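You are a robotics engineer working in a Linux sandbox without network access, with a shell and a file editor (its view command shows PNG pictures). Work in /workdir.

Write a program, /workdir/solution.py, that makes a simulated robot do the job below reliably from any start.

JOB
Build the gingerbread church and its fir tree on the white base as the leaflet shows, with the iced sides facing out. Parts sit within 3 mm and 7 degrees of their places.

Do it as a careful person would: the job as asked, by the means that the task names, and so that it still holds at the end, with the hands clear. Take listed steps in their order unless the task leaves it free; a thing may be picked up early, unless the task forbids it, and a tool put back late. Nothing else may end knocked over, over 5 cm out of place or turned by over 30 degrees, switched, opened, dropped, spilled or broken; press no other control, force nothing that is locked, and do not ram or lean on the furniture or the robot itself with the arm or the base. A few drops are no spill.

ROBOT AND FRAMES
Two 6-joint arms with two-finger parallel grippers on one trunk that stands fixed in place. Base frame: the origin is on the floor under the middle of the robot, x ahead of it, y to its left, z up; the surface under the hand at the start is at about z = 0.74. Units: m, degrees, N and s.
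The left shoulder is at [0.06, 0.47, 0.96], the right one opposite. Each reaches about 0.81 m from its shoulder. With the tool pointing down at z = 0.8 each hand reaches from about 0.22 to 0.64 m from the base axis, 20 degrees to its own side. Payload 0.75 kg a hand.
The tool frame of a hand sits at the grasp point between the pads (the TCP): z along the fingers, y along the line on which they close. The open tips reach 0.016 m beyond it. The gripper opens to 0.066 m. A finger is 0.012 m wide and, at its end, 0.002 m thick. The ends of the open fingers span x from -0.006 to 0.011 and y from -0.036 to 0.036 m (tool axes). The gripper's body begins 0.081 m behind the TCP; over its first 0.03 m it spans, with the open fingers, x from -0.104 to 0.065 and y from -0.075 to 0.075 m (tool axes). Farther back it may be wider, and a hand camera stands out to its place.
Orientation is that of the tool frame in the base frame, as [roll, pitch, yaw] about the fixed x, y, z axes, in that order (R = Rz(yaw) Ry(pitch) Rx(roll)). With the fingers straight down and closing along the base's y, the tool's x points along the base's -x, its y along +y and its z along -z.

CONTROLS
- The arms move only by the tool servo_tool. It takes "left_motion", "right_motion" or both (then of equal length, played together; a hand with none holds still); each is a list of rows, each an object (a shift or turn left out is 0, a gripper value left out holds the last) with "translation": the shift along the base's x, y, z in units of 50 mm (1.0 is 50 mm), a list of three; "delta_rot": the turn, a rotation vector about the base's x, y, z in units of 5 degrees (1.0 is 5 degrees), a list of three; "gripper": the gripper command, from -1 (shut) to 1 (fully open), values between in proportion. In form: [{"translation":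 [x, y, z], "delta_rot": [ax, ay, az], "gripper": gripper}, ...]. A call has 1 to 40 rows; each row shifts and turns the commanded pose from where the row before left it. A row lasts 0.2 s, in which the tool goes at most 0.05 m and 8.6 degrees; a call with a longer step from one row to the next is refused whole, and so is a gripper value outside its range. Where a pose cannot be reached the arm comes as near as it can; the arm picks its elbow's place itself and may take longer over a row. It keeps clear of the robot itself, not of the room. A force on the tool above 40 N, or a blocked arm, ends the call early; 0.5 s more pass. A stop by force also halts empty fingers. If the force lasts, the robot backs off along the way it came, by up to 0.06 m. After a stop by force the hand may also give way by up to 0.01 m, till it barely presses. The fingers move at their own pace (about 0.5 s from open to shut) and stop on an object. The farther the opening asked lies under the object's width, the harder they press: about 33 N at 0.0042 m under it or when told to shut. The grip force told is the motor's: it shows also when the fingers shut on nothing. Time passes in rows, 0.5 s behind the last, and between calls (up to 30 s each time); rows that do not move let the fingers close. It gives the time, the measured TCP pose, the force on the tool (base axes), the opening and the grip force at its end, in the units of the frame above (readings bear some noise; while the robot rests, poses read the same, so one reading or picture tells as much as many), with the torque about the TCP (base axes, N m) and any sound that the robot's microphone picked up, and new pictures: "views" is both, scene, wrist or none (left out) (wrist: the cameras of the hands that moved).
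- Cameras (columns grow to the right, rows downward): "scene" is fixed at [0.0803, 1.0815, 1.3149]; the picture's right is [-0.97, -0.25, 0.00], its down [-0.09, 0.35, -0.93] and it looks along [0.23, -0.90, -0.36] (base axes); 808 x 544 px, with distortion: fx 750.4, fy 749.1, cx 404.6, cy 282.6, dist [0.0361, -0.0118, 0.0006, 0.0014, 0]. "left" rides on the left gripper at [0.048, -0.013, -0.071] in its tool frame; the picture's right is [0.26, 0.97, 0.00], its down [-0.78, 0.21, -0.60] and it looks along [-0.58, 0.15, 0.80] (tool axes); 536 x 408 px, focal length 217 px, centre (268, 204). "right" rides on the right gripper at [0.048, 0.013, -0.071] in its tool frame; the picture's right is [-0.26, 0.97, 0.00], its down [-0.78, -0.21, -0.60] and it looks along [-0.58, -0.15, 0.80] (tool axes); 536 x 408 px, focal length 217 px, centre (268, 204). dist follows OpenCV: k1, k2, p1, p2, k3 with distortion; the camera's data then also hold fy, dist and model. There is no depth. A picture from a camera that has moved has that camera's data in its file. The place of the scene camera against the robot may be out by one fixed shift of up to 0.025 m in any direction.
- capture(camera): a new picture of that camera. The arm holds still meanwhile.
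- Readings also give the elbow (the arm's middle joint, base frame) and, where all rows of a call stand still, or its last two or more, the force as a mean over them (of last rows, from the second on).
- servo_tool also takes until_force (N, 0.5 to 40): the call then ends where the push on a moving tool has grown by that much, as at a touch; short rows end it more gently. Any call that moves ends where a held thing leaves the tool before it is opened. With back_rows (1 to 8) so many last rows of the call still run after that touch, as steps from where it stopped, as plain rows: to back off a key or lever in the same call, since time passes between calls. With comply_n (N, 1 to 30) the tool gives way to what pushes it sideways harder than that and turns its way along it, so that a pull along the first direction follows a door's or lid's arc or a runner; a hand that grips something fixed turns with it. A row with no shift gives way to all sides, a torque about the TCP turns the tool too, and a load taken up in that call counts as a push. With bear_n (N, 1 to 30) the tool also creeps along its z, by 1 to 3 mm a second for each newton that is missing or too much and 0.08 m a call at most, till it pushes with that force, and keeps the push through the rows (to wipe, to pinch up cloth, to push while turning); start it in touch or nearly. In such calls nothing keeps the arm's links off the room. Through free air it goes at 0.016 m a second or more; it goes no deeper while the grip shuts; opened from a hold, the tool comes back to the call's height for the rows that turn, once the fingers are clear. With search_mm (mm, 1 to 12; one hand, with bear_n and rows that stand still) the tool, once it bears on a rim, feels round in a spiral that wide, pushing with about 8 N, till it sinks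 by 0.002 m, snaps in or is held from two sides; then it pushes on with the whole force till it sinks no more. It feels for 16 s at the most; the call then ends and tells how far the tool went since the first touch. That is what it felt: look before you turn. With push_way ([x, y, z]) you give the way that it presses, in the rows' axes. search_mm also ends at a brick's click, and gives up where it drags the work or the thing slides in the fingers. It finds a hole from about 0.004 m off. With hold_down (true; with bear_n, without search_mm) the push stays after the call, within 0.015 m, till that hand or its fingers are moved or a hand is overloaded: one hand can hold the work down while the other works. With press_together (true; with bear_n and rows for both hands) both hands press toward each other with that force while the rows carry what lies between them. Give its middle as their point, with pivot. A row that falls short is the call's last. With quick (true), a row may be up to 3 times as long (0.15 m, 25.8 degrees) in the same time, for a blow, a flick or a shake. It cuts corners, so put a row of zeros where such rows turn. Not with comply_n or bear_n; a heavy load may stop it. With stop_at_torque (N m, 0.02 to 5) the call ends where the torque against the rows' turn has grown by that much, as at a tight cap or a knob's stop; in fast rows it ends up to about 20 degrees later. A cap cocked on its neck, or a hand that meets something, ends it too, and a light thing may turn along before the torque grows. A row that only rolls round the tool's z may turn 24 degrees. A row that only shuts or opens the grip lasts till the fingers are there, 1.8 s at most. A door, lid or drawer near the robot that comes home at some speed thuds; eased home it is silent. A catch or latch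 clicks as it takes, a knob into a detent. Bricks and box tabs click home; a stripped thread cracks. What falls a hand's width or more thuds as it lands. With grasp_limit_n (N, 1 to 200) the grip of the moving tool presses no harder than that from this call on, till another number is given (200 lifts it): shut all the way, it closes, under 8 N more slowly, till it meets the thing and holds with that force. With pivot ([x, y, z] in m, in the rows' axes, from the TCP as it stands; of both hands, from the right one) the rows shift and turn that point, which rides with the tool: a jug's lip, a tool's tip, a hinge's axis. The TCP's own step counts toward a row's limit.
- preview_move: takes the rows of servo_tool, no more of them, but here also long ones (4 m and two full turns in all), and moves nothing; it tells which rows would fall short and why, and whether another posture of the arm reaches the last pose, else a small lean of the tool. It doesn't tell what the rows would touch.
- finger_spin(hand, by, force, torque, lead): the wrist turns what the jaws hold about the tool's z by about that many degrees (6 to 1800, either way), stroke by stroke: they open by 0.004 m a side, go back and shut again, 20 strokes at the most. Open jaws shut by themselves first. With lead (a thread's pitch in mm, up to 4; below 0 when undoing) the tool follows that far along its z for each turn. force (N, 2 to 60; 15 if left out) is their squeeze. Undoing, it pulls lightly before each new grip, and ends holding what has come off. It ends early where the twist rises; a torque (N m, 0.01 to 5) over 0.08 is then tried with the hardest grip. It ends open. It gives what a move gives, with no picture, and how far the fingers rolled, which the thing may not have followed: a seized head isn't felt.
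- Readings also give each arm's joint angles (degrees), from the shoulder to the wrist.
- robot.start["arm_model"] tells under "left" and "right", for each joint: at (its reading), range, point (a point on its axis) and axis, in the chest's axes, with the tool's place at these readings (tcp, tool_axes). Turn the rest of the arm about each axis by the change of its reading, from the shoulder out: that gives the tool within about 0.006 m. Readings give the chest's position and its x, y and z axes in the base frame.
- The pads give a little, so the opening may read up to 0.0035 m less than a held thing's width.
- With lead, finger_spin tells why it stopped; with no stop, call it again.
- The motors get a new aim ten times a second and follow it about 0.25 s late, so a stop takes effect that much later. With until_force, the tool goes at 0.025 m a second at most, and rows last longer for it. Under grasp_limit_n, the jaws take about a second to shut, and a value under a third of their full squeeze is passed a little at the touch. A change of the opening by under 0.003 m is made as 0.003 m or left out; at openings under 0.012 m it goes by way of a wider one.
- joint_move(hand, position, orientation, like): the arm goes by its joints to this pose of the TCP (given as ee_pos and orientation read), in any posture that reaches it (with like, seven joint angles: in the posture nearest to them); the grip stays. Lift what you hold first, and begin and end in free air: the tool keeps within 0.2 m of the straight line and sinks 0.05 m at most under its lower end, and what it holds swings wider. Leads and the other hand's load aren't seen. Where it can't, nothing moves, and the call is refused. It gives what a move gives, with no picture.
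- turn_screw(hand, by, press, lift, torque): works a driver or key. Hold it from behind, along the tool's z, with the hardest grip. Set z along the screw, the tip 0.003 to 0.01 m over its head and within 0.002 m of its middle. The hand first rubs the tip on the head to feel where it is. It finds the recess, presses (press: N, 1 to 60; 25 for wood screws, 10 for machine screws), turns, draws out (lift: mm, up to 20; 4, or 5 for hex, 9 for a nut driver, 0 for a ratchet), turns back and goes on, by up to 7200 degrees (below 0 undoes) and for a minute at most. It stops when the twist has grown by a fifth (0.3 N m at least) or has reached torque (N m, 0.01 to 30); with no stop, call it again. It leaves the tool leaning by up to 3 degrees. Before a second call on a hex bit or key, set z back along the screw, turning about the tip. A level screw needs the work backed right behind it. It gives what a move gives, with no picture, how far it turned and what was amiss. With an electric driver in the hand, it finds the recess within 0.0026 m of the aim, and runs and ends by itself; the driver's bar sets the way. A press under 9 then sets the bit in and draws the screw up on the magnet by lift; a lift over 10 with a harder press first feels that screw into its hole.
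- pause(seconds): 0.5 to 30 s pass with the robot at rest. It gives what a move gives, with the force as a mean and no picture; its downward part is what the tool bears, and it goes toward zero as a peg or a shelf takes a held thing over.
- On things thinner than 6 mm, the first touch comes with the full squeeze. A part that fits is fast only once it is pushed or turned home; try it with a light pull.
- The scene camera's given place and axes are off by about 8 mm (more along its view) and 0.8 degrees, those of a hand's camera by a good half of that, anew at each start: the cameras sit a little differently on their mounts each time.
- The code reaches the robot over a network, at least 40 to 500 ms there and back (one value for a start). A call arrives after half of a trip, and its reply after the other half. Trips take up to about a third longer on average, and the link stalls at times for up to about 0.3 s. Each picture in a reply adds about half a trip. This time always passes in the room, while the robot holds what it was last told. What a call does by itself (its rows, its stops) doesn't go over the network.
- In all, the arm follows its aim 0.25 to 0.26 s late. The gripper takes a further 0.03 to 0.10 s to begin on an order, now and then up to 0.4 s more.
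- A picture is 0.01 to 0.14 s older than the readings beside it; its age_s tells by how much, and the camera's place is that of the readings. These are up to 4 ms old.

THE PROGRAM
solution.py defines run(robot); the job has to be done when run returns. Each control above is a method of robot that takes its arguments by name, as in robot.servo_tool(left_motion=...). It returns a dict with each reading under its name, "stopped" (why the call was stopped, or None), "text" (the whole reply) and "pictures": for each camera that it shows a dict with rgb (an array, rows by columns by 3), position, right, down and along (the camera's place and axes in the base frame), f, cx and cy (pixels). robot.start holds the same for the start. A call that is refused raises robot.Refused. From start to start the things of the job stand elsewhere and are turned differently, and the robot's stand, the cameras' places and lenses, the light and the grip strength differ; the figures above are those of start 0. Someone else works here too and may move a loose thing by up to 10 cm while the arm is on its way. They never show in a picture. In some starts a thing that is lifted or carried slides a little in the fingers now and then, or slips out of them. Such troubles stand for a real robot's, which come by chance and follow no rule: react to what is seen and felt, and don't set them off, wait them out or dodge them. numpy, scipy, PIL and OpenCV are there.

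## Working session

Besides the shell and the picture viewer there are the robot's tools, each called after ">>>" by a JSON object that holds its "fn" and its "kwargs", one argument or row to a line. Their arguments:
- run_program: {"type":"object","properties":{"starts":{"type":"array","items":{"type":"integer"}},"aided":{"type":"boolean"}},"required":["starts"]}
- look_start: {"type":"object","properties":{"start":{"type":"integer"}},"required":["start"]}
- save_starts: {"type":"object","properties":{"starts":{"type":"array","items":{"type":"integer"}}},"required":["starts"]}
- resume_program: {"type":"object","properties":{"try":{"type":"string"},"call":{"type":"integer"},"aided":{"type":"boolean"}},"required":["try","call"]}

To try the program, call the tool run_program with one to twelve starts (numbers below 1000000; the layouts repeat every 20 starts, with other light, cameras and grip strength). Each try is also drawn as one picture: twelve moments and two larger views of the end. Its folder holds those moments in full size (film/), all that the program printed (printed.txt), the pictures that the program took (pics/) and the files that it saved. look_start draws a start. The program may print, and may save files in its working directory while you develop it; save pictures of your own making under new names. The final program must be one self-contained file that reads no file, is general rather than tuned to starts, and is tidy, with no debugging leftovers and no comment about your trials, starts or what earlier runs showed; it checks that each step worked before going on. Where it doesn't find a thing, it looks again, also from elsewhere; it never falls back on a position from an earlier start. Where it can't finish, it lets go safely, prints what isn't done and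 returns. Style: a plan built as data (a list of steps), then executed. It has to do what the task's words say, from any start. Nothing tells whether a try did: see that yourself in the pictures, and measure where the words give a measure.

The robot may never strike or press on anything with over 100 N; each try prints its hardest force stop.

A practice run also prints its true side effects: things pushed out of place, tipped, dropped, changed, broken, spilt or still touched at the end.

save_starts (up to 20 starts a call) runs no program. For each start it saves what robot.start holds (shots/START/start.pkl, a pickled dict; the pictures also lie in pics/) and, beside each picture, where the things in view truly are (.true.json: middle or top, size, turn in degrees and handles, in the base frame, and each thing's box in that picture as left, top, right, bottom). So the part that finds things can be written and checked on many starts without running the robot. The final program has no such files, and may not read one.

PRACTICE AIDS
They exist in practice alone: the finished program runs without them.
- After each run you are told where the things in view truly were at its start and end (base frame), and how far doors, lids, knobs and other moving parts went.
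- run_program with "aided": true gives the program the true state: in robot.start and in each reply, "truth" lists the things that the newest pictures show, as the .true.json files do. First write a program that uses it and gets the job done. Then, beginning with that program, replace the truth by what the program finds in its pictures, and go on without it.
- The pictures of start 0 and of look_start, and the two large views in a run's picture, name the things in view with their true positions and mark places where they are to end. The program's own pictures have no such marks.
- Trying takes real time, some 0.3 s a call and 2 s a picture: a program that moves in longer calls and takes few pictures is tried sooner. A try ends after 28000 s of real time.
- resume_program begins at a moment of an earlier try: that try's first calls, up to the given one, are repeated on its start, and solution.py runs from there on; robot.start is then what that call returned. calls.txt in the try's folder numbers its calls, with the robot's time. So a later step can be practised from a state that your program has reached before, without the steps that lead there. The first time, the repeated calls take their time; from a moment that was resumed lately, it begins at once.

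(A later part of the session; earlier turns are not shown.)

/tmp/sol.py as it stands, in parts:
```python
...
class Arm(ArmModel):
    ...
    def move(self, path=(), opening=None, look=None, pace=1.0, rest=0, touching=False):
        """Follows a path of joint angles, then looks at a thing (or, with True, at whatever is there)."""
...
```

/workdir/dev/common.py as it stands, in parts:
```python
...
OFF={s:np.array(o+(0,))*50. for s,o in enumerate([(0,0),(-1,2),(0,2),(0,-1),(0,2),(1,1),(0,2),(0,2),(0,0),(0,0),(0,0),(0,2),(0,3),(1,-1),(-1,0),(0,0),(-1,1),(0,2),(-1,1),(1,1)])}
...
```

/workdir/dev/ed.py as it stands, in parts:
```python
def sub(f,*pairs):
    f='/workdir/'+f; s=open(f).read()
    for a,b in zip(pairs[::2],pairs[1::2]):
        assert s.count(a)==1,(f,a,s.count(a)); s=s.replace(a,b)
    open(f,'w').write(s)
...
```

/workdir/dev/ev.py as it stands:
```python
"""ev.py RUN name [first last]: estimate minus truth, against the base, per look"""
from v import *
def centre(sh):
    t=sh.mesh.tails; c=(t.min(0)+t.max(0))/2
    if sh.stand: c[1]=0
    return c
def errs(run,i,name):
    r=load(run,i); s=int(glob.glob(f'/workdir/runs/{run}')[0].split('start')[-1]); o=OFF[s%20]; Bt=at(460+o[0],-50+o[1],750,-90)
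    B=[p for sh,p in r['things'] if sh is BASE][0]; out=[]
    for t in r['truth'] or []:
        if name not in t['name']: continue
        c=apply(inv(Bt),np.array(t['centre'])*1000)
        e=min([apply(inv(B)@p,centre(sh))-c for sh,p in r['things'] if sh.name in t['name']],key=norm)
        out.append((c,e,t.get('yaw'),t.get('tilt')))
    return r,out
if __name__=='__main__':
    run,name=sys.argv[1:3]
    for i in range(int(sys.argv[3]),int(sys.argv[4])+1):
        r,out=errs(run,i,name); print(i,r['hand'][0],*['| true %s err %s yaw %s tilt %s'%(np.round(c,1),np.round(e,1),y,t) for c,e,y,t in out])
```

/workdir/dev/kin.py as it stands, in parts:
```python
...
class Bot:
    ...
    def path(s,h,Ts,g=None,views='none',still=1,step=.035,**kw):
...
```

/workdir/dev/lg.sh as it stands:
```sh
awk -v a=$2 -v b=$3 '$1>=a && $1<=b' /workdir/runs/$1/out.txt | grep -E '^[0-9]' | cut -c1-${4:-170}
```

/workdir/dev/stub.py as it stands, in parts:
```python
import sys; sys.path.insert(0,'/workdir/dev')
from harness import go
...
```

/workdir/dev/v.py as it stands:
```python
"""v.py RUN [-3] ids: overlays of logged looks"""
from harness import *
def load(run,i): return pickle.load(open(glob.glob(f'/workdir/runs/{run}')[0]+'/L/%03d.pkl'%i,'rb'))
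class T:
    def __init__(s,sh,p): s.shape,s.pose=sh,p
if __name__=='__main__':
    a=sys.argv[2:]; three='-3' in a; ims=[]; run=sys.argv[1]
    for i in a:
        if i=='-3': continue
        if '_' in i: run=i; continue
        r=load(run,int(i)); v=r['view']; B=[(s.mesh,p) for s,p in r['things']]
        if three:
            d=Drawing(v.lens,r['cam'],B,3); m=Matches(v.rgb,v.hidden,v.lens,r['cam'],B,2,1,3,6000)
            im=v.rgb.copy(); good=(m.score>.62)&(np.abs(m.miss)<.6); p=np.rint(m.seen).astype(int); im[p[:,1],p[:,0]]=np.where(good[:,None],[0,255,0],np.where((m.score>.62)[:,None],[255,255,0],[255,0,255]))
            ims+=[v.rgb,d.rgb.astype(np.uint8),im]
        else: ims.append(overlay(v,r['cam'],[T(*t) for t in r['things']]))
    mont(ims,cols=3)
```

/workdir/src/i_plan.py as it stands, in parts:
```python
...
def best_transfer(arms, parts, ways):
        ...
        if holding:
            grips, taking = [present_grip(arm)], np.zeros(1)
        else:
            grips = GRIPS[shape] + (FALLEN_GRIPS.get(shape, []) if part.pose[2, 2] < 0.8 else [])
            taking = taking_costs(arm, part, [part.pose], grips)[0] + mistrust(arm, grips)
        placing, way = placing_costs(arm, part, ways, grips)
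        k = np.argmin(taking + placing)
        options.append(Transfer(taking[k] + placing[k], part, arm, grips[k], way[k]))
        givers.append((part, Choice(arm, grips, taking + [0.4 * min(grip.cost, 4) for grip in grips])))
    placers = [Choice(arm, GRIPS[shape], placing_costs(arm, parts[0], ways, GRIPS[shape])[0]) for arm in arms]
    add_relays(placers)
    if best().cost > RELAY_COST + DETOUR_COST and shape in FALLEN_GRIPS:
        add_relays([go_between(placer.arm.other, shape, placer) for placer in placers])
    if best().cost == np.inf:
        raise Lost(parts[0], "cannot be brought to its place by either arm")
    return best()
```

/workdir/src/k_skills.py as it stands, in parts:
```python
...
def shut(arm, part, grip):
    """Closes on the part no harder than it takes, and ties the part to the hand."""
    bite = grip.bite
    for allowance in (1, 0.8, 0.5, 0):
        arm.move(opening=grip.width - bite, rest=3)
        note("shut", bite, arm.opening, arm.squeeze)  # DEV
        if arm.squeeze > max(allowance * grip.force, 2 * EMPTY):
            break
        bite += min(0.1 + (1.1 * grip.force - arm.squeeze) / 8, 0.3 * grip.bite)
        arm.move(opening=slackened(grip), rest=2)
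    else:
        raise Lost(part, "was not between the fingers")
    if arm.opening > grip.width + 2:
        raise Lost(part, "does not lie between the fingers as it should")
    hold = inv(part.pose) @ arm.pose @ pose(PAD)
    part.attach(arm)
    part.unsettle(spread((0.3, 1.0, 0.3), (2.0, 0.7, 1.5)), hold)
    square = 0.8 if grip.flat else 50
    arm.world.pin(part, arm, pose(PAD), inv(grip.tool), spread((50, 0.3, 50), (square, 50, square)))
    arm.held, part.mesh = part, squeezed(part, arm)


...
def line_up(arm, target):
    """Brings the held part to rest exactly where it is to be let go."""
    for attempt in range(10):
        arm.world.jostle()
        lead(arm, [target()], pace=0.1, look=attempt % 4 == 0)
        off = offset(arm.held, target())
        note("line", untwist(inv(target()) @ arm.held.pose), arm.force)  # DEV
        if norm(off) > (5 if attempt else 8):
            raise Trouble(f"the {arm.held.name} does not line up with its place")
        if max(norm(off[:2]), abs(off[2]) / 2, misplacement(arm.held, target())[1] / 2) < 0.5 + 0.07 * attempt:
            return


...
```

```bash
cd /workdir && sed -i 's/if norm(off) > (5 if attempt else 8):/if norm(off) > 6:/' src/k_skills.py && (python dev/t22.py 3 12 13 5 19 > /tmp/a.txt 2>&1; cat /tmp/a.txt) && cat > /tmp/e.py <<'E'
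import sys; sys.path.insert(0,'/workdir/dev')
from ed import *
sub('src/i_plan.py','0.4 * min(grip.cost, 4)','0.4 * grip.cost')
sub('src/k_skills.py','''    if arm.opening > grip.width + 2:
''','''    if arm.opening > grip.width + 2:
        arm.move(opening=grip.opening, rest=2)
''')
E
python /tmp/e.py; python dev/t22.py 3 12 13 5 19
```

```text
== 3 [  0. -50.]
   3.7 narrow tower wall left [-10.   0. 116.] t50 0.3s
   3.9 narrow tower wall left [-8.  0. 88.] t50 -> right [  0.   0. 108.] t20 at [219.   1. 901.] 0.4s
   5.5 wide tower wall left [14.  0. 88.] t40 -> right [  7.   0. 118.] t30 at [201. -20. 894.] 0.7s
   5.4 spire foot left [10.  0. 44.] t20 -> right [ 0.  0. 23.] t50 at [220.   0. 962.] 0.6s
0.2 0.1 0.3 0.1 3.7 3.9 5.5 2.3 1.7 0.5 1.7 2.0 1.7 5.4 1.2 2.1
== 12 [  0. 150.]
   4.8 gable wall right [-20.   0.  68.] t20 -> left [ 0.  0. 78.] t50 at [195.  30. 929.] 0.3s
   4.8 gable wall right [20.  0. 68.] t40 -> left [ 0.  0. 78.] t40 at [208.  16. 922.] 0.2s
   6.9 long wall right [44.  0. 55.] t70 -> left [10.  0. 55.] t10 at [290.  44. 936.] 1.2s
   4.9 roof left [ 0.  0. 18.] t10 -> left [ 0.  0. 18.] t50 at [281. 126. 750.] 7.9s
   6.2 tower lid right [ 0.  0. 12.] t10 -> left [ 0.  0. 12.] t0 at [302.   4. 750.] 2.3s
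4.8 4.8 6.9 1.5 0.5 0.1 0.8 0.7 4.9 0.5 2.3 6.2 1.6 0.8 1.1 0.7
== 13 [ 50. -50.]
   7.5 narrow tower wall left [ 10.   0. 116.] t0 -> right [-10.   0. 116.] t80 at [162. -68. 934.] 0.4s
   4.6 narrow tower wall left [-8.  0. 88.] t50 -> right [  0.   0. 108.] t30 at [213.  -6. 901.] 0.4s
   7.5 wide tower wall left [14.  0. 88.] t40 -> right [  7.   0. 118.] t40 at [195. -28. 896.] 0.4s
   3.7 wide tower wall left [  7.   0. 118.] t40 0.3s
   6.0 spire foot left [10.  0. 44.] t10 -> right [ 0.  0. 23.] t60 at [223.  -3. 962.] 0.4s
   3.3 spire top left [ 0.  0. 64.] t60 0.1s
0.5 0.3 0.6 0.2 7.5 4.6 7.5 3.7 1.8 0.4 1.6 2.4 1.9 6.0 1.5 3.3
== 5 [50. 50.]
   3.8 wide tower wall left [ -7.   0. 118.] t40 0.3s
   3.7 roof right [ 0.  0. 18.] t50 0.4s
   6.8 tower lid right [ 0.  0. 12.] t0 -> left [ 0.  0. 12.] t30 at [342. -57. 750.] 2.0s
1.8 1.7 2.8 0.6 1.5 1.5 3.8 1.8 3.7 0.4 2.0 6.8 1.3 2.3 1.0 1.8
== 19 [50. 50.]
   3.8 wide tower wall left [ -7.   0. 118.] t40 0.3s
   3.7 roof right [ 0.  0. 18.] t50 0.4s
   6.8 tower lid right [ 0.  0. 12.] t0 -> left [ 0.  0. 12.] t30 at [342. -57. 750.] 1.9s
1.8 1.7 2.8 0.6 1.5 1.5 3.8 1.8 3.7 0.4 1.9 6.8 1.3 2.3 1.0 1.8
== 3 [  0. -50.]
   3.7 narrow tower wall left [-10.   0. 116.] t50 0.3s
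   3.9 narrow tower wall left [-8.  0. 88.] t50 -> right [  0.   0. 108.] t20 at [219.   1. 901.] 0.4s
   5.5 wide tower wall left [14.  0. 88.] t40 -> right [  7.   0. 118.] t30 at [201. -20. 894.] 0.7s
   5.4 spire foot left [10.  0. 44.] t20 -> right [ 0.  0. 23.] t50 at [220.   0. 962.] 0.5s
0.2 0.1 0.3 0.1 3.7 3.9 5.5 2.3 1.7 0.5 1.7 2.0 1.7 5.4 1.2 2.1
== 12 [  0. 150.]
   4.8 gable wall right [-20.   0.  68.] t20 -> left [ 0.  0. 78.] t50 at [195.  30. 929.] 0.3s
   4.8 gable wall right [20.  0. 68.] t40 -> left [ 0.  0. 78.] t40 at [208.  16. 922.] 0.2s
   7.3 long wall right [44.  0. 55.] t70 -> left [10.  0. 55.] t10 at [290.  44. 936.] 1.2s
   4.9 roof left [ 0.  0. 18.] t10 -> left [ 0.  0. 18.] t50 at [281. 126. 750.] 8.1s
   6.2 tower lid right [ 0.  0. 12.] t10 -> left [ 0.  0. 12.] t0 at [302.   4. 750.] 2.3s
4.8 4.8 7.3 1.5 0.5 0.1 0.8 0.7 4.9 0.5 2.3 6.2 1.6 0.8 1.1 0.7
== 13 [ 50. -50.]
   7.5 narrow tower wall left [ 10.   0. 116.] t0 -> right [-10.   0. 116.] t80 at [162. -68. 934.] 0.4s
   4.6 narrow tower wall left [-8.  0. 88.] t50 -> right [  0.   0. 108.] t30 at [213.  -6. 901.] 0.4s
   7.5 wide tower wall left [14.  0. 88.] t40 -> right [  7.   0. 118.] t40 at [195. -28. 896.] 0.4s
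   3.7 wide tower wall left [  7.   0. 118.] t40 0.3s
   6.0 spire foot left [10.  0. 44.] t10 -> right [ 0.  0. 23.] t60 at [223.  -3. 962.] 0.4s
   3.3 spire top left [ 0.  0. 64.] t60 0.1s
0.5 0.3 0.6 0.2 7.5 4.6 7.5 3.7 1.8 0.4 1.6 2.4 1.9 6.0 1.5 3.3
== 5 [50. 50.]
   3.8 wide tower wall left [ -7.   0. 118.] t40 0.3s
   3.7 roof right [ 0.  0. 18.] t50 0.4s
   6.8 tower lid right [ 0.  0. 12.] t0 -> left [ 0.  0. 12.] t30 at [342. -57. 750.] 2.0s
1.8 1.7 2.8 0.6 1.5 1.5 3.8 1.8 3.7 0.4 2.0 6.8 1.3 2.3 1.0 1.8
== 19 [50. 50.]
   3.8 wide tower wall left [ -7.   0. 118.] t40 0.3s
   3.7 roof right [ 0.  0. 18.] t50 0.4s
   6.8 tower lid right [ 0.  0. 12.] t0 -> left [ 0.  0. 12.] t30 at [342. -57. 750.] 2.0s
1.8 1.7 2.8 0.6 1.5 1.5 3.8 1.8 3.7 0.4 1.9 6.8 1.3 2.3 1.0 1.8
```

>>> {"fn": "run_program", "kwargs": {
  "starts": [29,10,14,15],
  "aided": true
}}

```text
start 29: the program ran to its end; ended at 1130 s after 446 calls; force stops 0; side effects: none; picture: runs/027_start29/film.png
truly, at the start (base frame, m): gingerbread gable wall middle [0.53, -0.27, 0.802], turned -90.0 degrees; gingerbread gable wall middle [0.53, -0.415, 0.802], turned -90.0 degrees; gingerbread long wall middle [0.44, -0.285, 0.785], turned -90.0 degrees; gingerbread long wall middle [0.44, -0.425, 0.785], turned -90.0 degrees; gingerbread narrow tower wall middle [0.53, 0.34, 0.813], turned -90.0 degrees; gingerbread narrow tower wall middle [0.53, 0.255, 0.813], turned -90.0 degrees; gingerbread wide tower wall middle [0.53, 0.165, 0.813], turned -90.0 degrees; gingerbread wide tower wall middle [0.425, 0.325, 0.813], turned -90.0 degrees; gingerbread spire foot middle [0.425, 0.17, 0.779], turned -90.0 degrees; gingerbread spire top middle [0.425, 0.245, 0.804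], turned -90.0 degrees; gingerbread fir tree foot middle [0.315, 0.21, 0.777], turned -90.0 degrees; gingerbread fir tree top middle [0.315, 0.31, 0.787], turned -90.0 degrees; gingerbread roof middle [0.3, -0.15, 0.762], turned -90.0 degrees; gingerbread roof middle [0.3, 0.04, 0.762], turned -90.0 degrees; peppermint stick middle [0.295, -0.38, 0.763], turned -90.0 degrees; gingerbread tower lid middle [0.362, -0.347, 0.757], turned -69.0 degrees
truly, at the end (base frame, m): gingerbread gable wall middle [0.432, -0.185, 0.808], turned -2.0 degrees; gingerbread gable wall middle [0.438, -0.063, 0.808], turned 178.0 degrees; gingerbread long wall middle [0.409, -0.361, 0.784], turned 109.0 degrees; gingerbread long wall middle [0.442, -0.425, 0.785], turned -90.0 degrees; gingerbread narrow tower wall middle [0.53, 0.34, 0.813], turned -90.0 degrees; gingerbread narrow tower wall middle [0.53, 0.255, 0.813], turned -90.0 degrees; gingerbread wide tower wall middle [0.53, 0.165, 0.813], turned -90.0 degrees; gingerbread wide tower wall middle [0.425, 0.325, 0.813], turned -90.0 degrees; gingerbread spire foot middle [0.425, 0.17, 0.779], turned -90.0 degrees; gingerbread spire top middle [0.425, 0.245, 0.804], turned -90.0 degrees; gingerbread fir tree foot middle [0.315, 0.21, 0.777], turned -90.0 degrees; gingerbread fir tree top middle [0.315, 0.31, 0.787], turned -90.0 degrees; gingerbread roof middle [0.3, -0.15, 0.762], turned -90.0 degrees; gingerbread roof middle [0.3, 0.04, 0.762], turned -90.0 degrees; peppermint stick middle [0.295, -0.38, 0.763], turned -90.0 degrees; gingerbread tower lid middle [0.356, -0.35, 0.757], turned -70.0 degrees
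Stopped: the long wall does not lie between the fingers as it should. Not in place: long wall, long wall, narrow tower wall, narrow tower wall, wide tower wall, wide tower wall, roof, roof, peppermint stick, tower lid, fir tree foot, spire foot, fir tree top, spire top

start 10: the program ran to its end; ended at 1068 s after 359 calls; force stops 0; side effects: none; picture: runs/027_start10/film.png
truly, at the start (base frame, m): gingerbread gable wall middle [0.53, -0.27, 0.802], turned -90.0 degrees; gingerbread gable wall middle [0.53, -0.415, 0.802], turned -90.0 degrees; gingerbread long wall middle [0.44, -0.285, 0.785], turned -90.0 degrees; gingerbread long wall middle [0.44, -0.425, 0.785], turned -90.0 degrees; gingerbread narrow tower wall middle [0.53, 0.34, 0.813], turned -90.0 degrees; gingerbread narrow tower wall middle [0.53, 0.255, 0.813], turned -90.0 degrees; gingerbread wide tower wall middle [0.53, 0.165, 0.813], turned -90.0 degrees; gingerbread wide tower wall middle [0.425, 0.325, 0.813], turned -90.0 degrees; gingerbread spire foot middle [0.425, 0.17, 0.779], turned -90.0 degrees; gingerbread spire top middle [0.425, 0.245, 0.804], turned -90.0 degrees; gingerbread fir tree foot middle [0.315, 0.21, 0.777], turned -90.0 degrees; gingerbread fir tree top middle [0.315, 0.31, 0.787], turned -90.0 degrees; gingerbread roof middle [0.3, -0.15, 0.762], turned -90.0 degrees; gingerbread roof middle [0.3, 0.04, 0.762], turned -90.0 degrees; peppermint stick middle [0.295, -0.38, 0.763], turned -90.0 degrees; gingerbread tower lid middle [0.368, -0.316, 0.757], turned 135.0 degrees
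truly, at the end (base frame, m): gingerbread gable wall middle [0.461, -0.169, 0.808], turned 0.0 degrees; gingerbread gable wall middle [0.461, -0.047, 0.808], turned 180.0 degrees; gingerbread long wall middle [0.419, -0.108, 0.791], turned -90.0 degrees; gingerbread narrow tower wall middle [0.461, 0.023, 0.819], turned -179.0 degrees; gingerbread wide tower wall middle [0.434, 0.0, 0.819], turned -90.0 degrees; gingerbread wide tower wall middle [0.486, -0.001, 0.819], turned 90.0 degrees; gingerbread spire foot middle [0.461, 0.0, 0.912], turned -179.0 degrees; gingerbread spire top middle [0.46, 0.0, 0.945], turned -90.0 degrees; gingerbread fir tree foot middle [0.415, 0.062, 0.783], turned 180.0 degrees; gingerbread fir tree top middle [0.415, 0.061, 0.805], turned 90.0 degrees; gingerbread roof middle [0.496, -0.108, 0.85], turned 90.0 degrees; gingerbread roof middle [0.426, -0.109, 0.85], turned 90.0 degrees; peppermint stick middle [0.461, -0.108, 0.867], turned 90.0 degrees; gingerbread tower lid middle [0.46, 0.0, 0.883], turned -89.0 degrees

start 14: the program ran to its end; ended at 1005 s after 341 calls; force stops 0; side effects: none; picture: runs/027_start14/film.png
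truly, at the start (base frame, m): gingerbread gable wall middle [0.48, -0.27, 0.802], turned -90.0 degrees; gingerbread gable wall middle [0.48, -0.415, 0.802], turned -90.0 degrees; gingerbread long wall middle [0.39, -0.285, 0.785], turned -90.0 degrees; gingerbread long wall middle [0.39, -0.425, 0.785], turned -90.0 degrees; gingerbread narrow tower wall middle [0.48, 0.34, 0.813], turned -90.0 degrees; gingerbread narrow tower wall middle [0.48, 0.255, 0.813], turned -90.0 degrees; gingerbread wide tower wall middle [0.48, 0.165, 0.813], turned -90.0 degrees; gingerbread wide tower wall middle [0.375, 0.325, 0.813], turned -90.0 degrees; gingerbread spire foot middle [0.375, 0.17, 0.779], turned -90.0 degrees; gingerbread spire top middle [0.375, 0.245, 0.804], turned -90.0 degrees; gingerbread fir tree foot middle [0.265, 0.21, 0.777], turned -90.0 degrees; gingerbread fir tree top middle [0.265, 0.31, 0.787], turned -90.0 degrees; gingerbread roof middle [0.25, -0.15, 0.762], turned -90.0 degrees; gingerbread roof middle [0.25, 0.04, 0.762], turned -90.0 degrees; peppermint stick middle [0.245, -0.38, 0.763], turned -90.0 degrees; gingerbread tower lid middle [0.319, -0.34, 0.757], turned 158.0 degrees
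truly, at the end (base frame, m): gingerbread gable wall middle [0.41, -0.169, 0.808], turned 0.0 degrees; gingerbread gable wall middle [0.41, -0.047, 0.808], turned 180.0 degrees; gingerbread long wall middle [0.369, -0.109, 0.791], turned -90.0 degrees; gingerbread narrow tower wall middle [0.411, -0.023, 0.819], turned 0.0 degrees; gingerbread narrow tower wall middle [0.411, 0.023, 0.819], turned -180.0 degrees; gingerbread wide tower wall middle [0.384, 0.0, 0.819], turned -90.0 degrees; gingerbread wide tower wall middle [0.436, -0.001, 0.82], turned 90.0 degrees; gingerbread spire foot middle [0.41, 0.0, 0.912], turned -180.0 degrees; gingerbread spire top middle [0.41, 0.0, 0.945], turned 90.0 degrees; gingerbread fir tree foot middle [0.366, 0.062, 0.783], turned -180.0 degrees; gingerbread fir tree top middle [0.366, 0.061, 0.805], turned 90.0 degrees; gingerbread roof middle [0.445, -0.109, 0.85], turned 90.0 degrees; gingerbread roof middle [0.375, -0.108, 0.85], turned 90.0 degrees; peppermint stick middle [0.41, -0.108, 0.867], turned 90.0 degrees; gingerbread tower lid middle [0.411, -0.001, 0.884], turned -90.0 degrees

start 15: the program ran to its end; ended at 1039 s after 353 calls; force stops 1, the hardest at 40 N; side effects: none; picture: runs/027_start15/film.png
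truly, at the start (base frame, m): gingerbread gable wall middle [0.53, -0.27, 0.802], turned -90.0 degrees; gingerbread gable wall middle [0.53, -0.415, 0.802], turned -90.0 degrees; gingerbread long wall middle [0.44, -0.285, 0.785], turned -90.0 degrees; gingerbread long wall middle [0.44, -0.425, 0.785], turned -90.0 degrees; gingerbread narrow tower wall middle [0.53, 0.34, 0.813], turned -90.0 degrees; gingerbread narrow tower wall middle [0.53, 0.255, 0.813], turned -90.0 degrees; gingerbread wide tower wall middle [0.53, 0.165, 0.813], turned -90.0 degrees; gingerbread wide tower wall middle [0.425, 0.325, 0.813], turned -90.0 degrees; gingerbread spire foot middle [0.425, 0.17, 0.779], turned -90.0 degrees; gingerbread spire top middle [0.425, 0.245, 0.804], turned -90.0 degrees; gingerbread fir tree foot middle [0.315, 0.21, 0.777], turned -90.0 degrees; gingerbread fir tree top middle [0.315, 0.31, 0.787], turned -90.0 degrees; gingerbread roof middle [0.3, -0.15, 0.762], turned -90.0 degrees; gingerbread roof middle [0.3, 0.04, 0.762], turned -90.0 degrees; peppermint stick middle [0.295, -0.38, 0.763], turned -90.0 degrees; gingerbread tower lid middle [0.37, -0.351, 0.757], turned -100.0 degrees
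truly, at the end (base frame, m): gingerbread gable wall middle [0.46, -0.169, 0.808], turned 0.0 degrees; gingerbread gable wall middle [0.46, -0.047, 0.808], turned -180.0 degrees; gingerbread long wall middle [0.419, -0.108, 0.791], turned -90.0 degrees; gingerbread narrow tower wall middle [0.46, 0.023, 0.819], turned 179.0 degrees; gingerbread wide tower wall middle [0.434, 0.0, 0.82], turned -90.0 degrees; gingerbread wide tower wall middle [0.487, 0.0, 0.819], turned 90.0 degrees; gingerbread spire foot middle [0.461, 0.0, 0.912], turned -180.0 degrees; gingerbread spire top middle [0.425, 0.245, 0.804], turned -90.0 degrees; gingerbread fir tree foot middle [0.415, 0.062, 0.783], turned 180.0 degrees; gingerbread fir tree top middle [0.388, -0.03, 0.772], turned -12.0 degrees; gingerbread roof middle [0.425, -0.108, 0.85], turned 90.0 degrees; peppermint stick middle [0.46, -0.108, 0.867], turned 90.0 degrees; gingerbread tower lid middle [0.46, 0.001, 0.884], turned 90.0 degrees
Stopped: the fir tree top cannot be brought to its place by either arm. Not in place: fir tree top, spire top
```

```bash
cd /workdir; cat > dev/s.sh <<'E'
for d in /workdir/runs/$1_*; do echo $d; grep -E "TROUBLE|STOP|Error|transfer.*->|EVENT" $d/out.txt | cut -c1-170; grep PLACED $d/out.txt | sed -E 's/^([0-9]+) PLACED (....)[a-z ]*\[.*\] (\[.*\])/\2\3/' | tr -s ' ' | tr '\n' ' '; echo; tail -2 $d/out.txt | cut -c1-100; done
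E
N=$(ls runs | tail -1 | cut -c1-3); bash dev/s.sh $N; cat dev/fin.py
```

```text
/workdir/runs/027_start10
gabl[-0.5 -0.2 -0.5] gabl[ 0. 0.3 -0.9] long[-0.1 0.4 -1. ] long[-0.4 0.6 -0.5] narr[-0.1 0.2 -0.5] narr[-0.1 0.4 0. ] wide[ 0.1 -0.6 -0.1] wide[ 0.1 -0.2 -0.5] roof[-0.7 -0.5 0.4] roof[ 0.2 -0.6 0.4] pepp[ 0.3 0.1 -0.2] towe[-0.1 0.3 0.2] fir [ 0.2 -0. 0.1] spir[-0.2 1.4 -0.4] fir [ 0.5 -0.5 0.1] spir[0.2 0.2 0.2] 
358 #143 r t1063/1952 gable wall 733 0.76 5459 0.88 | 0.84
358 over base 7966 0.97 0.81 tower lid 443 0.98 0.35 roof 6694 0.97 0.93 roof 2561 0.89 0.71 fir tre
/workdir/runs/027_start14
gabl[ 0.3 0.3 -0.5] gabl[-0.3 0.4 -0.6] long[0.1 0.7 0.1] long[-0.4 -0.8 -0. ] narr[-0.4 0.6 0. ] narr[ 0.6 -0. -0.6] wide[ 0.3 -0.6 -0.3] wide[ 0.2 0.2 -1. ] roof[-0.4 -0.4 0.2] roof[ 0.5 -0.3 0.2] pepp[-0.1 -0. -0.1] towe[ 0.2 0.3 -0.2] fir [ 0.5 -0.3 -0.2] spir[ 0.5 -0.2 -0.5] fir [ 0.7 -0.8 0.3] spir[0.4 0.2 0.3] 
340 #150 r t1000/1856 gable wall 763 0.85 5614 0.90 | 0.86
340 over base 7565 0.97 0.77 tower lid 421 1.00 0.51 roof 6546 0.98 0.92 roof 2471 0.92 0.81 fir tre
/workdir/runs/027_start15
283 TROUBLE the spire foot does not line up with its place
311 STOP True stopped in row 6 (left hand): the held thing left the tool; the commanded pose is now the measured one time: 866.1
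311 TROUBLE the fir tree top slipped out of the fingers
317 transfer 14.8 fir tree top left [ 0.  4. 22.] t90 -> right [-13.   0.   8.] t144 at [289.  -3. 975.]
322 STOP False stopped in row 3 (left hand): the held thing left the tool; the commanded pose is now the measured one time: 897.1
330 STOP False stopped in row 1 (left hand): the force on the tool passed its limit at 40 N (the readings are from after the stop) (hand on the other arm); the commanded 
331 STOP False stopped in row 1 (right hand): the held thing left the tool; the commanded pose is now the measured one time: 924.7
331 TROUBLE the left arm was stopped
332 transfer 4.4 fir tree top right [-14.   0.   1.] t145 -> left [ 0.  0. 55.] t10 at [197.  23. 968.]
333 TROUBLE the fir tree top slipped out of the fingers
341 TROUBLE the fir tree top cannot be brought to its place by either arm
346 TROUBLE the fir tree top cannot be brought to its place by either arm
352 TROUBLE the fir tree top cannot be brought to its place by either arm
gabl[-0.1 0.2 -0.6] gabl[ 0.3 0.3 -0.8] long[ 1.2 0.2 -1.8] long[-0. 0.6 -0.3] narr[-0.3 0.3 -0.7] narr[ 0.1 -0.2 -0.5] wide[ 0.2 -0.4 -0.5] wide[ 0.4 -0.8 -0.3] roof[-0.3 0. 0.1] roof[ 0.6 -0.4 0.4] pepp[ 0.3 0.1 -0.2] towe[ 0.2 -0.2 -0.3] fir [-0.3 0.3 -0.3] spir[ 0.4 0.3 -0.4] 
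352 seen fir tree top [394.7   7.8 771.5] [ 0.1 -1.  -0. ] 429 0.79 0
352 TROUBLE the fir tree top cannot be brought to its place by either arm
/workdir/runs/027_start29
79 STOP True None time: 268.6
79 TROUBLE the right arm was stopped
80 STOP True None time: 270.8
80 transfer 4.0 long wall right [29. -1. 56.] t51 -> right [ 0.  0. 52.] t10 at [ 445. -315.  750.]
81 STOP True None time: 278.8
81 TROUBLE the right arm was stopped
82 transfer 12.4 long wall right [37.  1. 48.] t61 -> left [ 0.  0. 16.] t90 at [230.  -3. 973.]
94 transfer 3.6 long wall left [-1. -0. 15.] t90 -> right [ 0.  0. 52.] t10 at [246.   7. 940.]
250 TROUBLE the long wall does not go into its place
372 TROUBLE the long wall does not go into its place
373 transfer 6.7 long wall right [-4. -4. 64.] t71 -> right [ 0.  0. 52.] t10 at [ 445. -315.  750.]
427 TROUBLE the long wall is not where it was
443 TROUBLE the long wall does not lie between the fingers as it should
gabl[ 0.4 0.3 -0.4] gabl[-0.4 0.3 -0.8] 
443 TROUBLE the long wall does not lie between the fingers as it should
444 #131 r t1118/2596 long wall 912 0.55 4912 0.99 | 0.61
"""fin.py RUN...: last true place of each part against its place (base frame, mm), from the logged truth"""
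from ev import *
def homes():
    out=[]; P={BASE:np.eye(4)}
    for s in PLAN:
        p=P[s.anchor]@s.place; P[s.shape]=p; out.append((s.shape.name,apply(p,centre(s.shape))))
    return out
if __name__=='__main__':
  for run in sys.argv[1:]:
    d=glob.glob(f'/workdir/runs/{run}')[0]; s=int(d.split('start')[-1]); o=OFF[s%20]; Bt=at(460+o[0],-50+o[1],750,-90)
    n=len(glob.glob(d+'/L/*.pkl')); H=homes(); last=[None]*len(H); hist=[[] for _ in H]
    for i in range(n):
        for t in load(run,i)['truth'] or []:
            c=apply(inv(Bt),np.array(t['centre'])*1000)
            for k,(name,h) in enumerate(H):
                if name in t['name'] and norm(c-h)<8:
                    last[k]=c-h; e=tuple(np.round(c-h).astype(int).tolist())
                    if not hist[k] or hist[k][-1][1]!=e: hist[k].append((i,e))
    print(run)
    for (name,h),l,hi in zip(H,last,hist): print('  %-18s'%name,None if l is None else np.round(l,1),' '.join('%d:%s'%(i,','.join(map(str,e))) for i,e in hi[-6:]))
```

```bash
cd /workdir && bash dev/lg.sh 027_start29 48 112 170 | grep -v "seen [a-z]"
```

```text
48 shut 4.38 6.90 20.40
49 #31 r t169/327 gable wall 519 0.90 7317 1.00 | 0.72
50 #32 r t173/335 gable wall 539 0.89 7183 1.00 | 0.82
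53 #33 l t180/347 gable wall 344 0.86 6441 1.00 | 0.88
53 above [-0.98 0.31 21.21 | -0.09 0.33 -0.09]
54 hover [ 0.6 -1.3 -0.4] [1.5 1.3 1.8]
55 peck 0 [ 0. -0.] [0.56 0.20 8.50 | 0.01 0.03 0.03] 8.50 [ 1.4 -0.3  2.7] 19.80
56 peck 0 [ 0. -0.] [-0.25 -0.04 5.29 | -0.09 0.03 0.13] 5.00 [0.8 0.6 3.2] 19.30
57 peck 0 [ 0. -0.] [-0.41 0.35 0.09 | 0.02 -0.06 0.14] -1.71 [1.5 0.5 5.8] 19.90
58 #34 l t186/361 gable wall 281 0.88 4879 1.00 | 0.86
58 seen [-0.24 0.42 0.07 | 0.05 -0.08 0.08]
60 #35 r t190/369 gable wall 569 0.91 5190 1.00 | 0.82
60 PLACED gable wall [0.13 0.66 -0.83 | 0.38 -0.59 0.06] [-0.4  0.3 -0.8]
60 STEP 2 long wall
60 transfer 0.9 long wall right [ 0.  0. 52.] t10
61 #36 r t195/378 long wall 771 0.43 5512 0.67 | 0.80 0.43 0.47 0.40
62 #37 r t199/385 long wall 1170 0.29 10446 0.60 | 0.75 0.29 0.14 0.03
62 grasp [0.77 0.33 1.71 | 0.17 -0.13 0.21]
64 shut 3.10 6.90 19.00
66 shut 3.58 6.80 19.90
67 #38 r t209/406 long wall 994 0.07 9185 0.50 | 0.76 0.07 0.03 0.12 0.02
68 #39 r t223/433 long wall 964 0.12 9350 0.59 | 0.90 0.12 0.12 0.26 0.00
72 #40 l t240/479 long wall 358 0.01 10724 0.69 | 0.46 0.41 0.01 0.00 0.22 0.03
73 #41 r t246/499 long wall 661 0.30 8258 0.92 | 0.37 0.37 0.22 0.01 0.04 0.00 0.30 TAKEN [-21.62 -1.23 -19.60 | -1.30 -40.40 0.74]
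73 above [-55.79 6.17 45.68 | -0.68 40.83 -1.37]
75 hover [ 9.   2.3 15.2] [ 4.7  2.  13.2]
76 hover [ 9.3  3.3 14. ] [ 9.   2.6 20.3]
77 hover [ 9.2  2.1 12.9] [ 5.7  1.4 24.3]
78 hover [ 8.6  1.3 11.8] [-3.2 -2.7 28.2]
79 STOP True None time: 268.6
79 TROUBLE the right arm was stopped
80 STOP True None time: 270.8
80 transfer 4.0 long wall right [29. -1. 56.] t51 -> right [ 0.  0. 52.] t10 at [ 445. -315.  750.]
81 STOP True None time: 278.8
81 TROUBLE the right arm was stopped
82 #42 r t281/590 long wall 603 0.74 9415 0.98 | 0.51 0.41 0.39 0.31 0.74 TAKEN [1.61 1.43 -11.23 | 0.84 -5.58 -0.61]
82 transfer 12.4 long wall right [37.  1. 48.] t61 -> left [ 0.  0. 16.] t90 at [230.  -3. 973.]
85 #43 r t303/633 long wall 629 0.28 9467 0.97 | 0.93 0.28 0.25 0.01
86 #44 l t310/648 long wall 362 0.58 3201 0.98 | 0.58 0.42 0.58 TAKEN [-1.32 -0.05 1.01 | 0.41 -0.11 0.34] 0.27
87 #45 l t314/656 long wall 1176 0.38 11388 0.96 | 0.76 0.38 0.31 0.00
87 grasp [0.75 0.27 -2.31 | 2.46 -2.00 2.15]
89 shut 3.10 7.30 12.00
91 shut 4.03 7.00 20.50
94 transfer 3.6 long wall left [-1. -0. 15.] t90 -> right [ 0.  0. 52.] t10 at [246.   7. 940.]
95 #46 l t337/700 long wall 1882 0.36 22275 0.96 | 0.79 0.12 0.36 TAKEN [-2.74 -0.05 -0.55 | -0.12 -2.21 0.14] 0.35 0.02
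96 #47 r t344/716 long wall 321 0.78 3956 0.96 | 0.57 0.78 0.87 0.44
97 #48 r t348/724 long wall 379 0.82 8860 1.00 | 0.62 0.66 0.82 TAKEN [0.40 -0.07 0.12 | 0.09 -0.79 -0.03] 0.79
97 grasp [0.03 0.61 1.87 | -0.27 0.80 -0.27]
101 shut 3.10 6.80 19.20
103 shut 3.55 6.80 21.60
106 transfer 0.6 long wall right [-0. -0. 50.] t10
107 #49 r t371/768 long wall 507 0.53 11639 0.97 | 0.32 0.28 0.52 0.53 0.55 0.40
110 #50 l t385/794 long wall 353 0.46 10300 1.00 | 0.45 0.40 0.01 0.46 TAKEN [4.10 0.05 4.51 | 0.65 1.11 0.88] 0.28
111 #51 r t389/802 long wall 518 0.74 11603 1.00 | 0.82 0.40 0.74 TAKEN [-1.20 0.48 -2.36 | 0.08 0.93 0.06] 0.63
112 #52 l t392/809 long wall 364 0.45 10342 1.00 | 0.46 0.41 0.29 0.45 TAKEN [1.53 0.69 0.28 | 0.66 -1.05 -0.23]
```

```bash
cd /workdir && grep "seen long" runs/027_start29/out.txt | head -20; python dev/v.py 027_start29 -3 36 38 40
```

```text
12 seen long wall [ 443.7 -281.4  749.7] [ 0. -0.  1.] 1563 0.89 335
12 seen long wall [ 475.  -392.3  749.6] [-0.  0.  1.] -95 0.13 0
12 seen long wall [ 475.  -392.3  749.6] [-0.  0.  1.] -95 0.13 0
12 seen long wall [ 445.9 -313.5  749.7] [-0.  0.  1.] 504 0.55 86
431 seen long wall [ 452.  -368.4  818.6] [ 0.   0.4 -0.9] 12 0.36 0
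431 seen long wall [ 442.5 -412.3  750. ] [-0. -0.  1.] -549 0.01 0
431 seen long wall [ 442.5 -409.8  750. ] [-0. -0.  1.] -557 0.01 0
431 seen long wall [ 432.8 -358.4  750. ] [-0.  0.  1.] -627 0.01 0
431 seen long wall [ 582.  -285.5  750. ] [0. 0. 1.] -338 0.06 0
431 seen long wall [ 442.6 -414.5  750. ] [-0. -0.  1.] -568 0.02 0
431 seen long wall [ 363.8 -163.9  750.1] [-0.  0.  1.] -318 0.15 0
431 seen long wall [221.4 -89.6 750.1] [-0.  0.  1.] -173 0.13 0
431 seen long wall [ 534.2 -278.8  750. ] [0. 0. 1.] -170 0.25 0
431 seen long wall [ 470.1 -198.1  750.3] [-0.  0.  1.] -214 0.18 0
431 seen long wall [ 582.  -282.3  750. ] [0. 0. 1.] -332 0.06 0
431 seen long wall [ 395.  -155.6  750. ] [0. 0. 1.] -230 0.02 0
431 seen long wall [ 535.4 -398.9  750. ] [-0. -0.  1.] -87 0.30 0
431 seen long wall [ 443.6 -281.7  750.1] [-0. -0.  1.] -452 0.00 0
431 seen long wall [ 431.7 -164.8  750. ] [ 0. -0.  1.] -164 0.00 0
431 seen long wall [ 582. -288.  750.] [0. 0. 1.] -342 0.06 0
```

View /tmp/m.png

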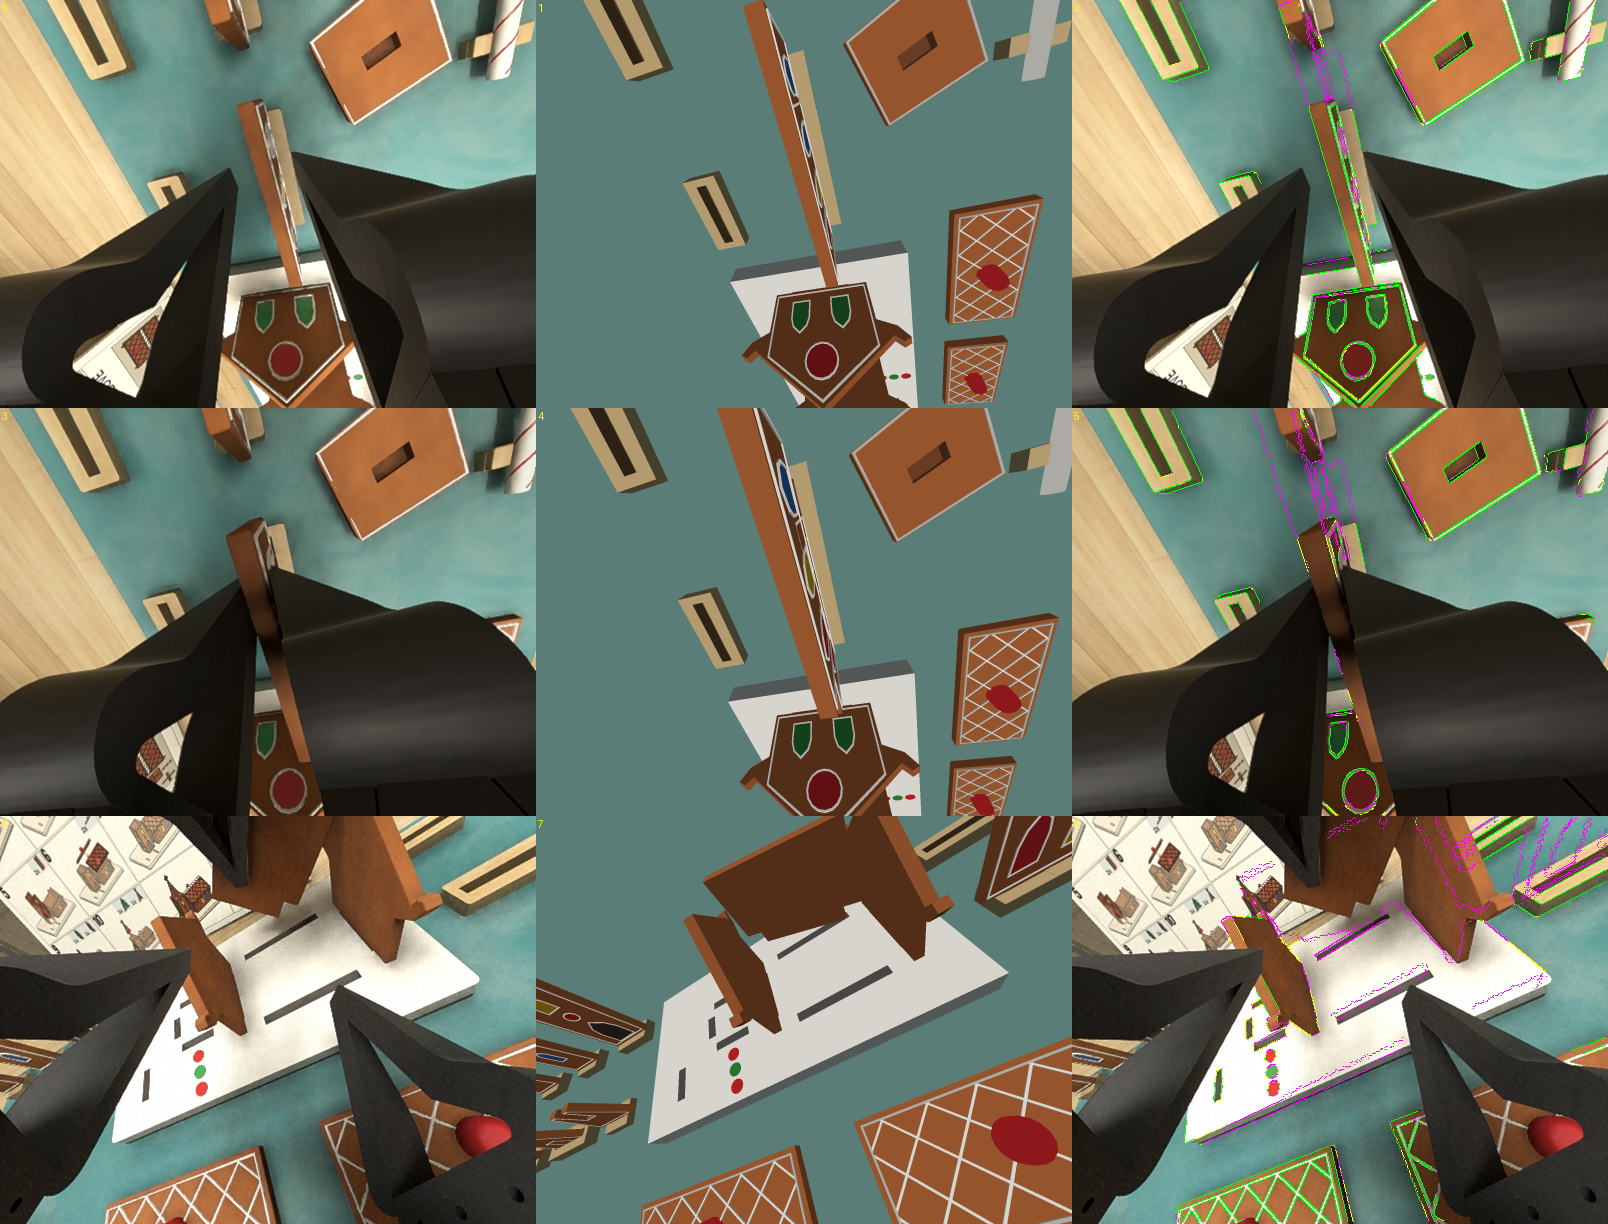

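```bash
cd /workdir && cat > dev/t61.py <<'E'
from harness import *
for d in sorted(glob.glob('/workdir/runs/02[1-9]_*'))+sorted(glob.glob('/workdir/runs/03*')):
    try: arms,i,n=pickle.load(open(d+'/state00.pkl','rb'))
    except Exception as e: print(d,e); continue
    s=int(d.split('start')[-1]); print(d[14:],OFF[s%20][:2],n,(np.round(np.array(arms[0].world.spots)-OFF[s%20][:2])).astype(int).tolist())
E
python dev/t61.py; head -45 runs/027_start29/out.txt | cut -c1-110; python dev/v.py 027_start29 0 1 3 4 5 6
```

```text
021_start23 [  0. -50.] 16 [[324, -358], [471, -358], [471, -148], [324, -148], [324, 62], [471, 62], [471, 272], [324, 272]]
021_start33 [ 50. -50.] 10 [[338, -365], [482, -365], [482, -154], [338, -154], [338, 57], [482, 57], [482, 267], [338, 267]]
023_start33 [ 50. -50.] 10 [[343, -362], [489, -362], [489, -152], [343, -152], [343, 58], [489, 58], [489, 268], [343, 268]]
023_start45 [50. 50.] 11 [[326, -362], [474, -362], [474, -152], [326, -152], [326, 58], [474, 58], [474, 268], [326, 268]]
024_start46 [  0. 100.] 16 [[326, -368], [472, -368], [472, -160], [326, -160], [326, 48], [472, 48], [472, 256], [326, 256]]
024_start52 [  0. 150.] 11 [[319, -356], [466, -356], [466, -148], [319, -148], [319, 60], [466, 60], [466, 268], [319, 268]]
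026_start7 [  0. 100.] 12 [[323, -362], [469, -362], [469, -152], [323, -152], [323, 58], [469, 58], [469, 268], [323, 268]]
026_start9 [0. 0.] 15 [[331, -358], [477, -358], [477, -148], [331, -148], [331, 61], [477, 61], [477, 270], [331, 270]]
027_start10 [0. 0.] 12 [[323, -343], [469, -343], [469, -139], [323, -139], [323, 64], [469, 64], [469, 268], [323, 268]]
027_start14 [-50.   0.] 21 [[329, -362], [476, -362], [476, -152], [329, -152], [329, 59], [476, 59], [476, 270], [329, 270]]
027_start15 [0. 0.] 11 [[322, -365], [468, -365], [468, -155], [322, -155], [322, 55], [468, 55], [468, 265], [322, 265]]
027_start29 [0. 0.] 20 [[328, -360], [474, -360], [474, -150], [328, -150], [328, 60], [474, 60], [474, 270], [328, 270]]
1 #0 l t1/2 mat 1 0.00 0 0.00 | 0.65
2 #1 r t2/4 mat 1 0.00 0 0.00 | 0.65
2 seen base [449.4 -58.8 748. ] [ 0. -0.  1.] 779 0.90 215
2 #2 l t2/6 base 1381 0.92 20153 0.99 | 0.92
4 #3 r t11/17 base 1730 0.98 30347 0.99 | 0.97
4 seen base [456.8 -56.6 748.3] [ 0. -0.  1.] 1075 0.96 151
4 #4 r t11/18 base 1731 0.98 30331 0.99 | 0.97
5 #5 r t16/23 base 1032 0.90 11096 1.00 | 0.90
6 #6 r t18/27 base 1150 0.91 17824 0.99 | 0.90
7 #7 r t22/31 base 1902 0.99 33062 1.00 | 0.98
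8 #8 r t23/33 base 1891 0.99 33090 1.00 | 0.99
9 #9 l t27/37 base 1134 0.72 20693 1.00 | 0.71
10 #10 l t29/40 base 1093 0.97 23410 1.00 | 0.96
11 #11 l t32/44 base 0 0.00 0 0.00 | 0.65
12 #12 l t35/47 base 200 0.58 2398 0.98 | 0.60
12 seen roof [ 302.6 -146.9  749.6] [0. 0. 1.] 2009 0.93 0
12 seen roof [301.   42.7 749.6] [ 0. -0.  1.] 2748 0.93 0
12 seen fir tree foot [314.6 212.6 749.6] [0. 0. 1.] 671 0.87 0
12 seen fir tree top [312.8 311.7 749.6] [ 0. -0.  1.] 884 0.89 0
12 seen spire top [423.4 249.1 749.6] [-0.  0.  1.] 730 0.86 0
12 seen spire foot [425.3 174.1 749.5] [0. 0. 1.] 292 0.76 0
12 seen long wall [ 443.7 -281.4  749.7] [ 0. -0.  1.] 1563 0.89 335
12 seen tower lid [ 367.6 -345.3  749.6] [0. 0. 1.] 276 0.83 51
12 seen wide tower wall [422.6 328.8 749.6] [ 0. -0.  1.] 663 0.82 222
12 seen wide tower wall [529.7 169.8 749.6] [ 0. -0.  1.] 1596 0.93 373
12 seen narrow tower wall [528.4 259.4 749.6] [ 0. -0.  1.] 1091 0.86 184
12 seen narrow tower wall [423.  175.4 749.6] [ 0. -0.  1.] -122 0.18 0
12 seen narrow tower wall [527.4 344.3 749.6] [ 0. -0.  1.] 877 0.82 226
12 seen long wall [ 475.  -392.3  749.6] [-0.  0.  1.] -95 0.13 0
12 seen gable wall [ 532.5 -265.8  749.6] [-0. -0.  1.] 1625 0.96 348
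12 seen peppermint stick [ 239.  -236.9  762.6] [-0. -0.  1.] -62 0.18 0
12 seen peppermint stick [312.2 245.  762.5] [-0. -0.  1.] -158 0.23 0
12 seen peppermint stick [243.9 -62.5 762.6] [ 0. -0.  1.] -83 0.24 0
12 seen gable wall [ 467.7 -389.2  749.6] [0. 0. 1.] -95 0.11 0
12 seen gable wall [314.4 200.6 749.6] [-0. -0.  1.] -448 0.16 0
12 seen peppermint stick [ 239.  -236.9  762.6] [-0. -0.  1.] -62 0.18 0
12 seen long wall [ 475.  -392.3  749.6] [-0.  0.  1.] -95 0.13 0
12 seen peppermint stick [ 239.  -249.6  762.6] [-0. -0.  1.] -75 0.17 0
12 seen long wall [ 445.9 -313.5  749.7] [-0.  0.  1.] 504 0.55 86
12 seen peppermint stick [242.9 -82.6 762.6] [0. 0. 1.] -27 0.30 0
12 seen peppermint stick [404.9 355.  762.6] [-0. -0.  1.] -193 0.06 0
12 seen peppermint stick [432.6 200.  762.6] [-0.  0.  1.] -218 0.06 0
12 seen peppermint stick [238.8 238.1 762.6] [0. 0. 1.] -79 0.23 0
12 seen gable wall [ 443.5 -252.2  749.6] [-0. -0.  1.] -221 0.22 0
12 seen peppermint stick [239.4 166.9 762.6] [ 0. -0.  1.] -80 0.25 0
```

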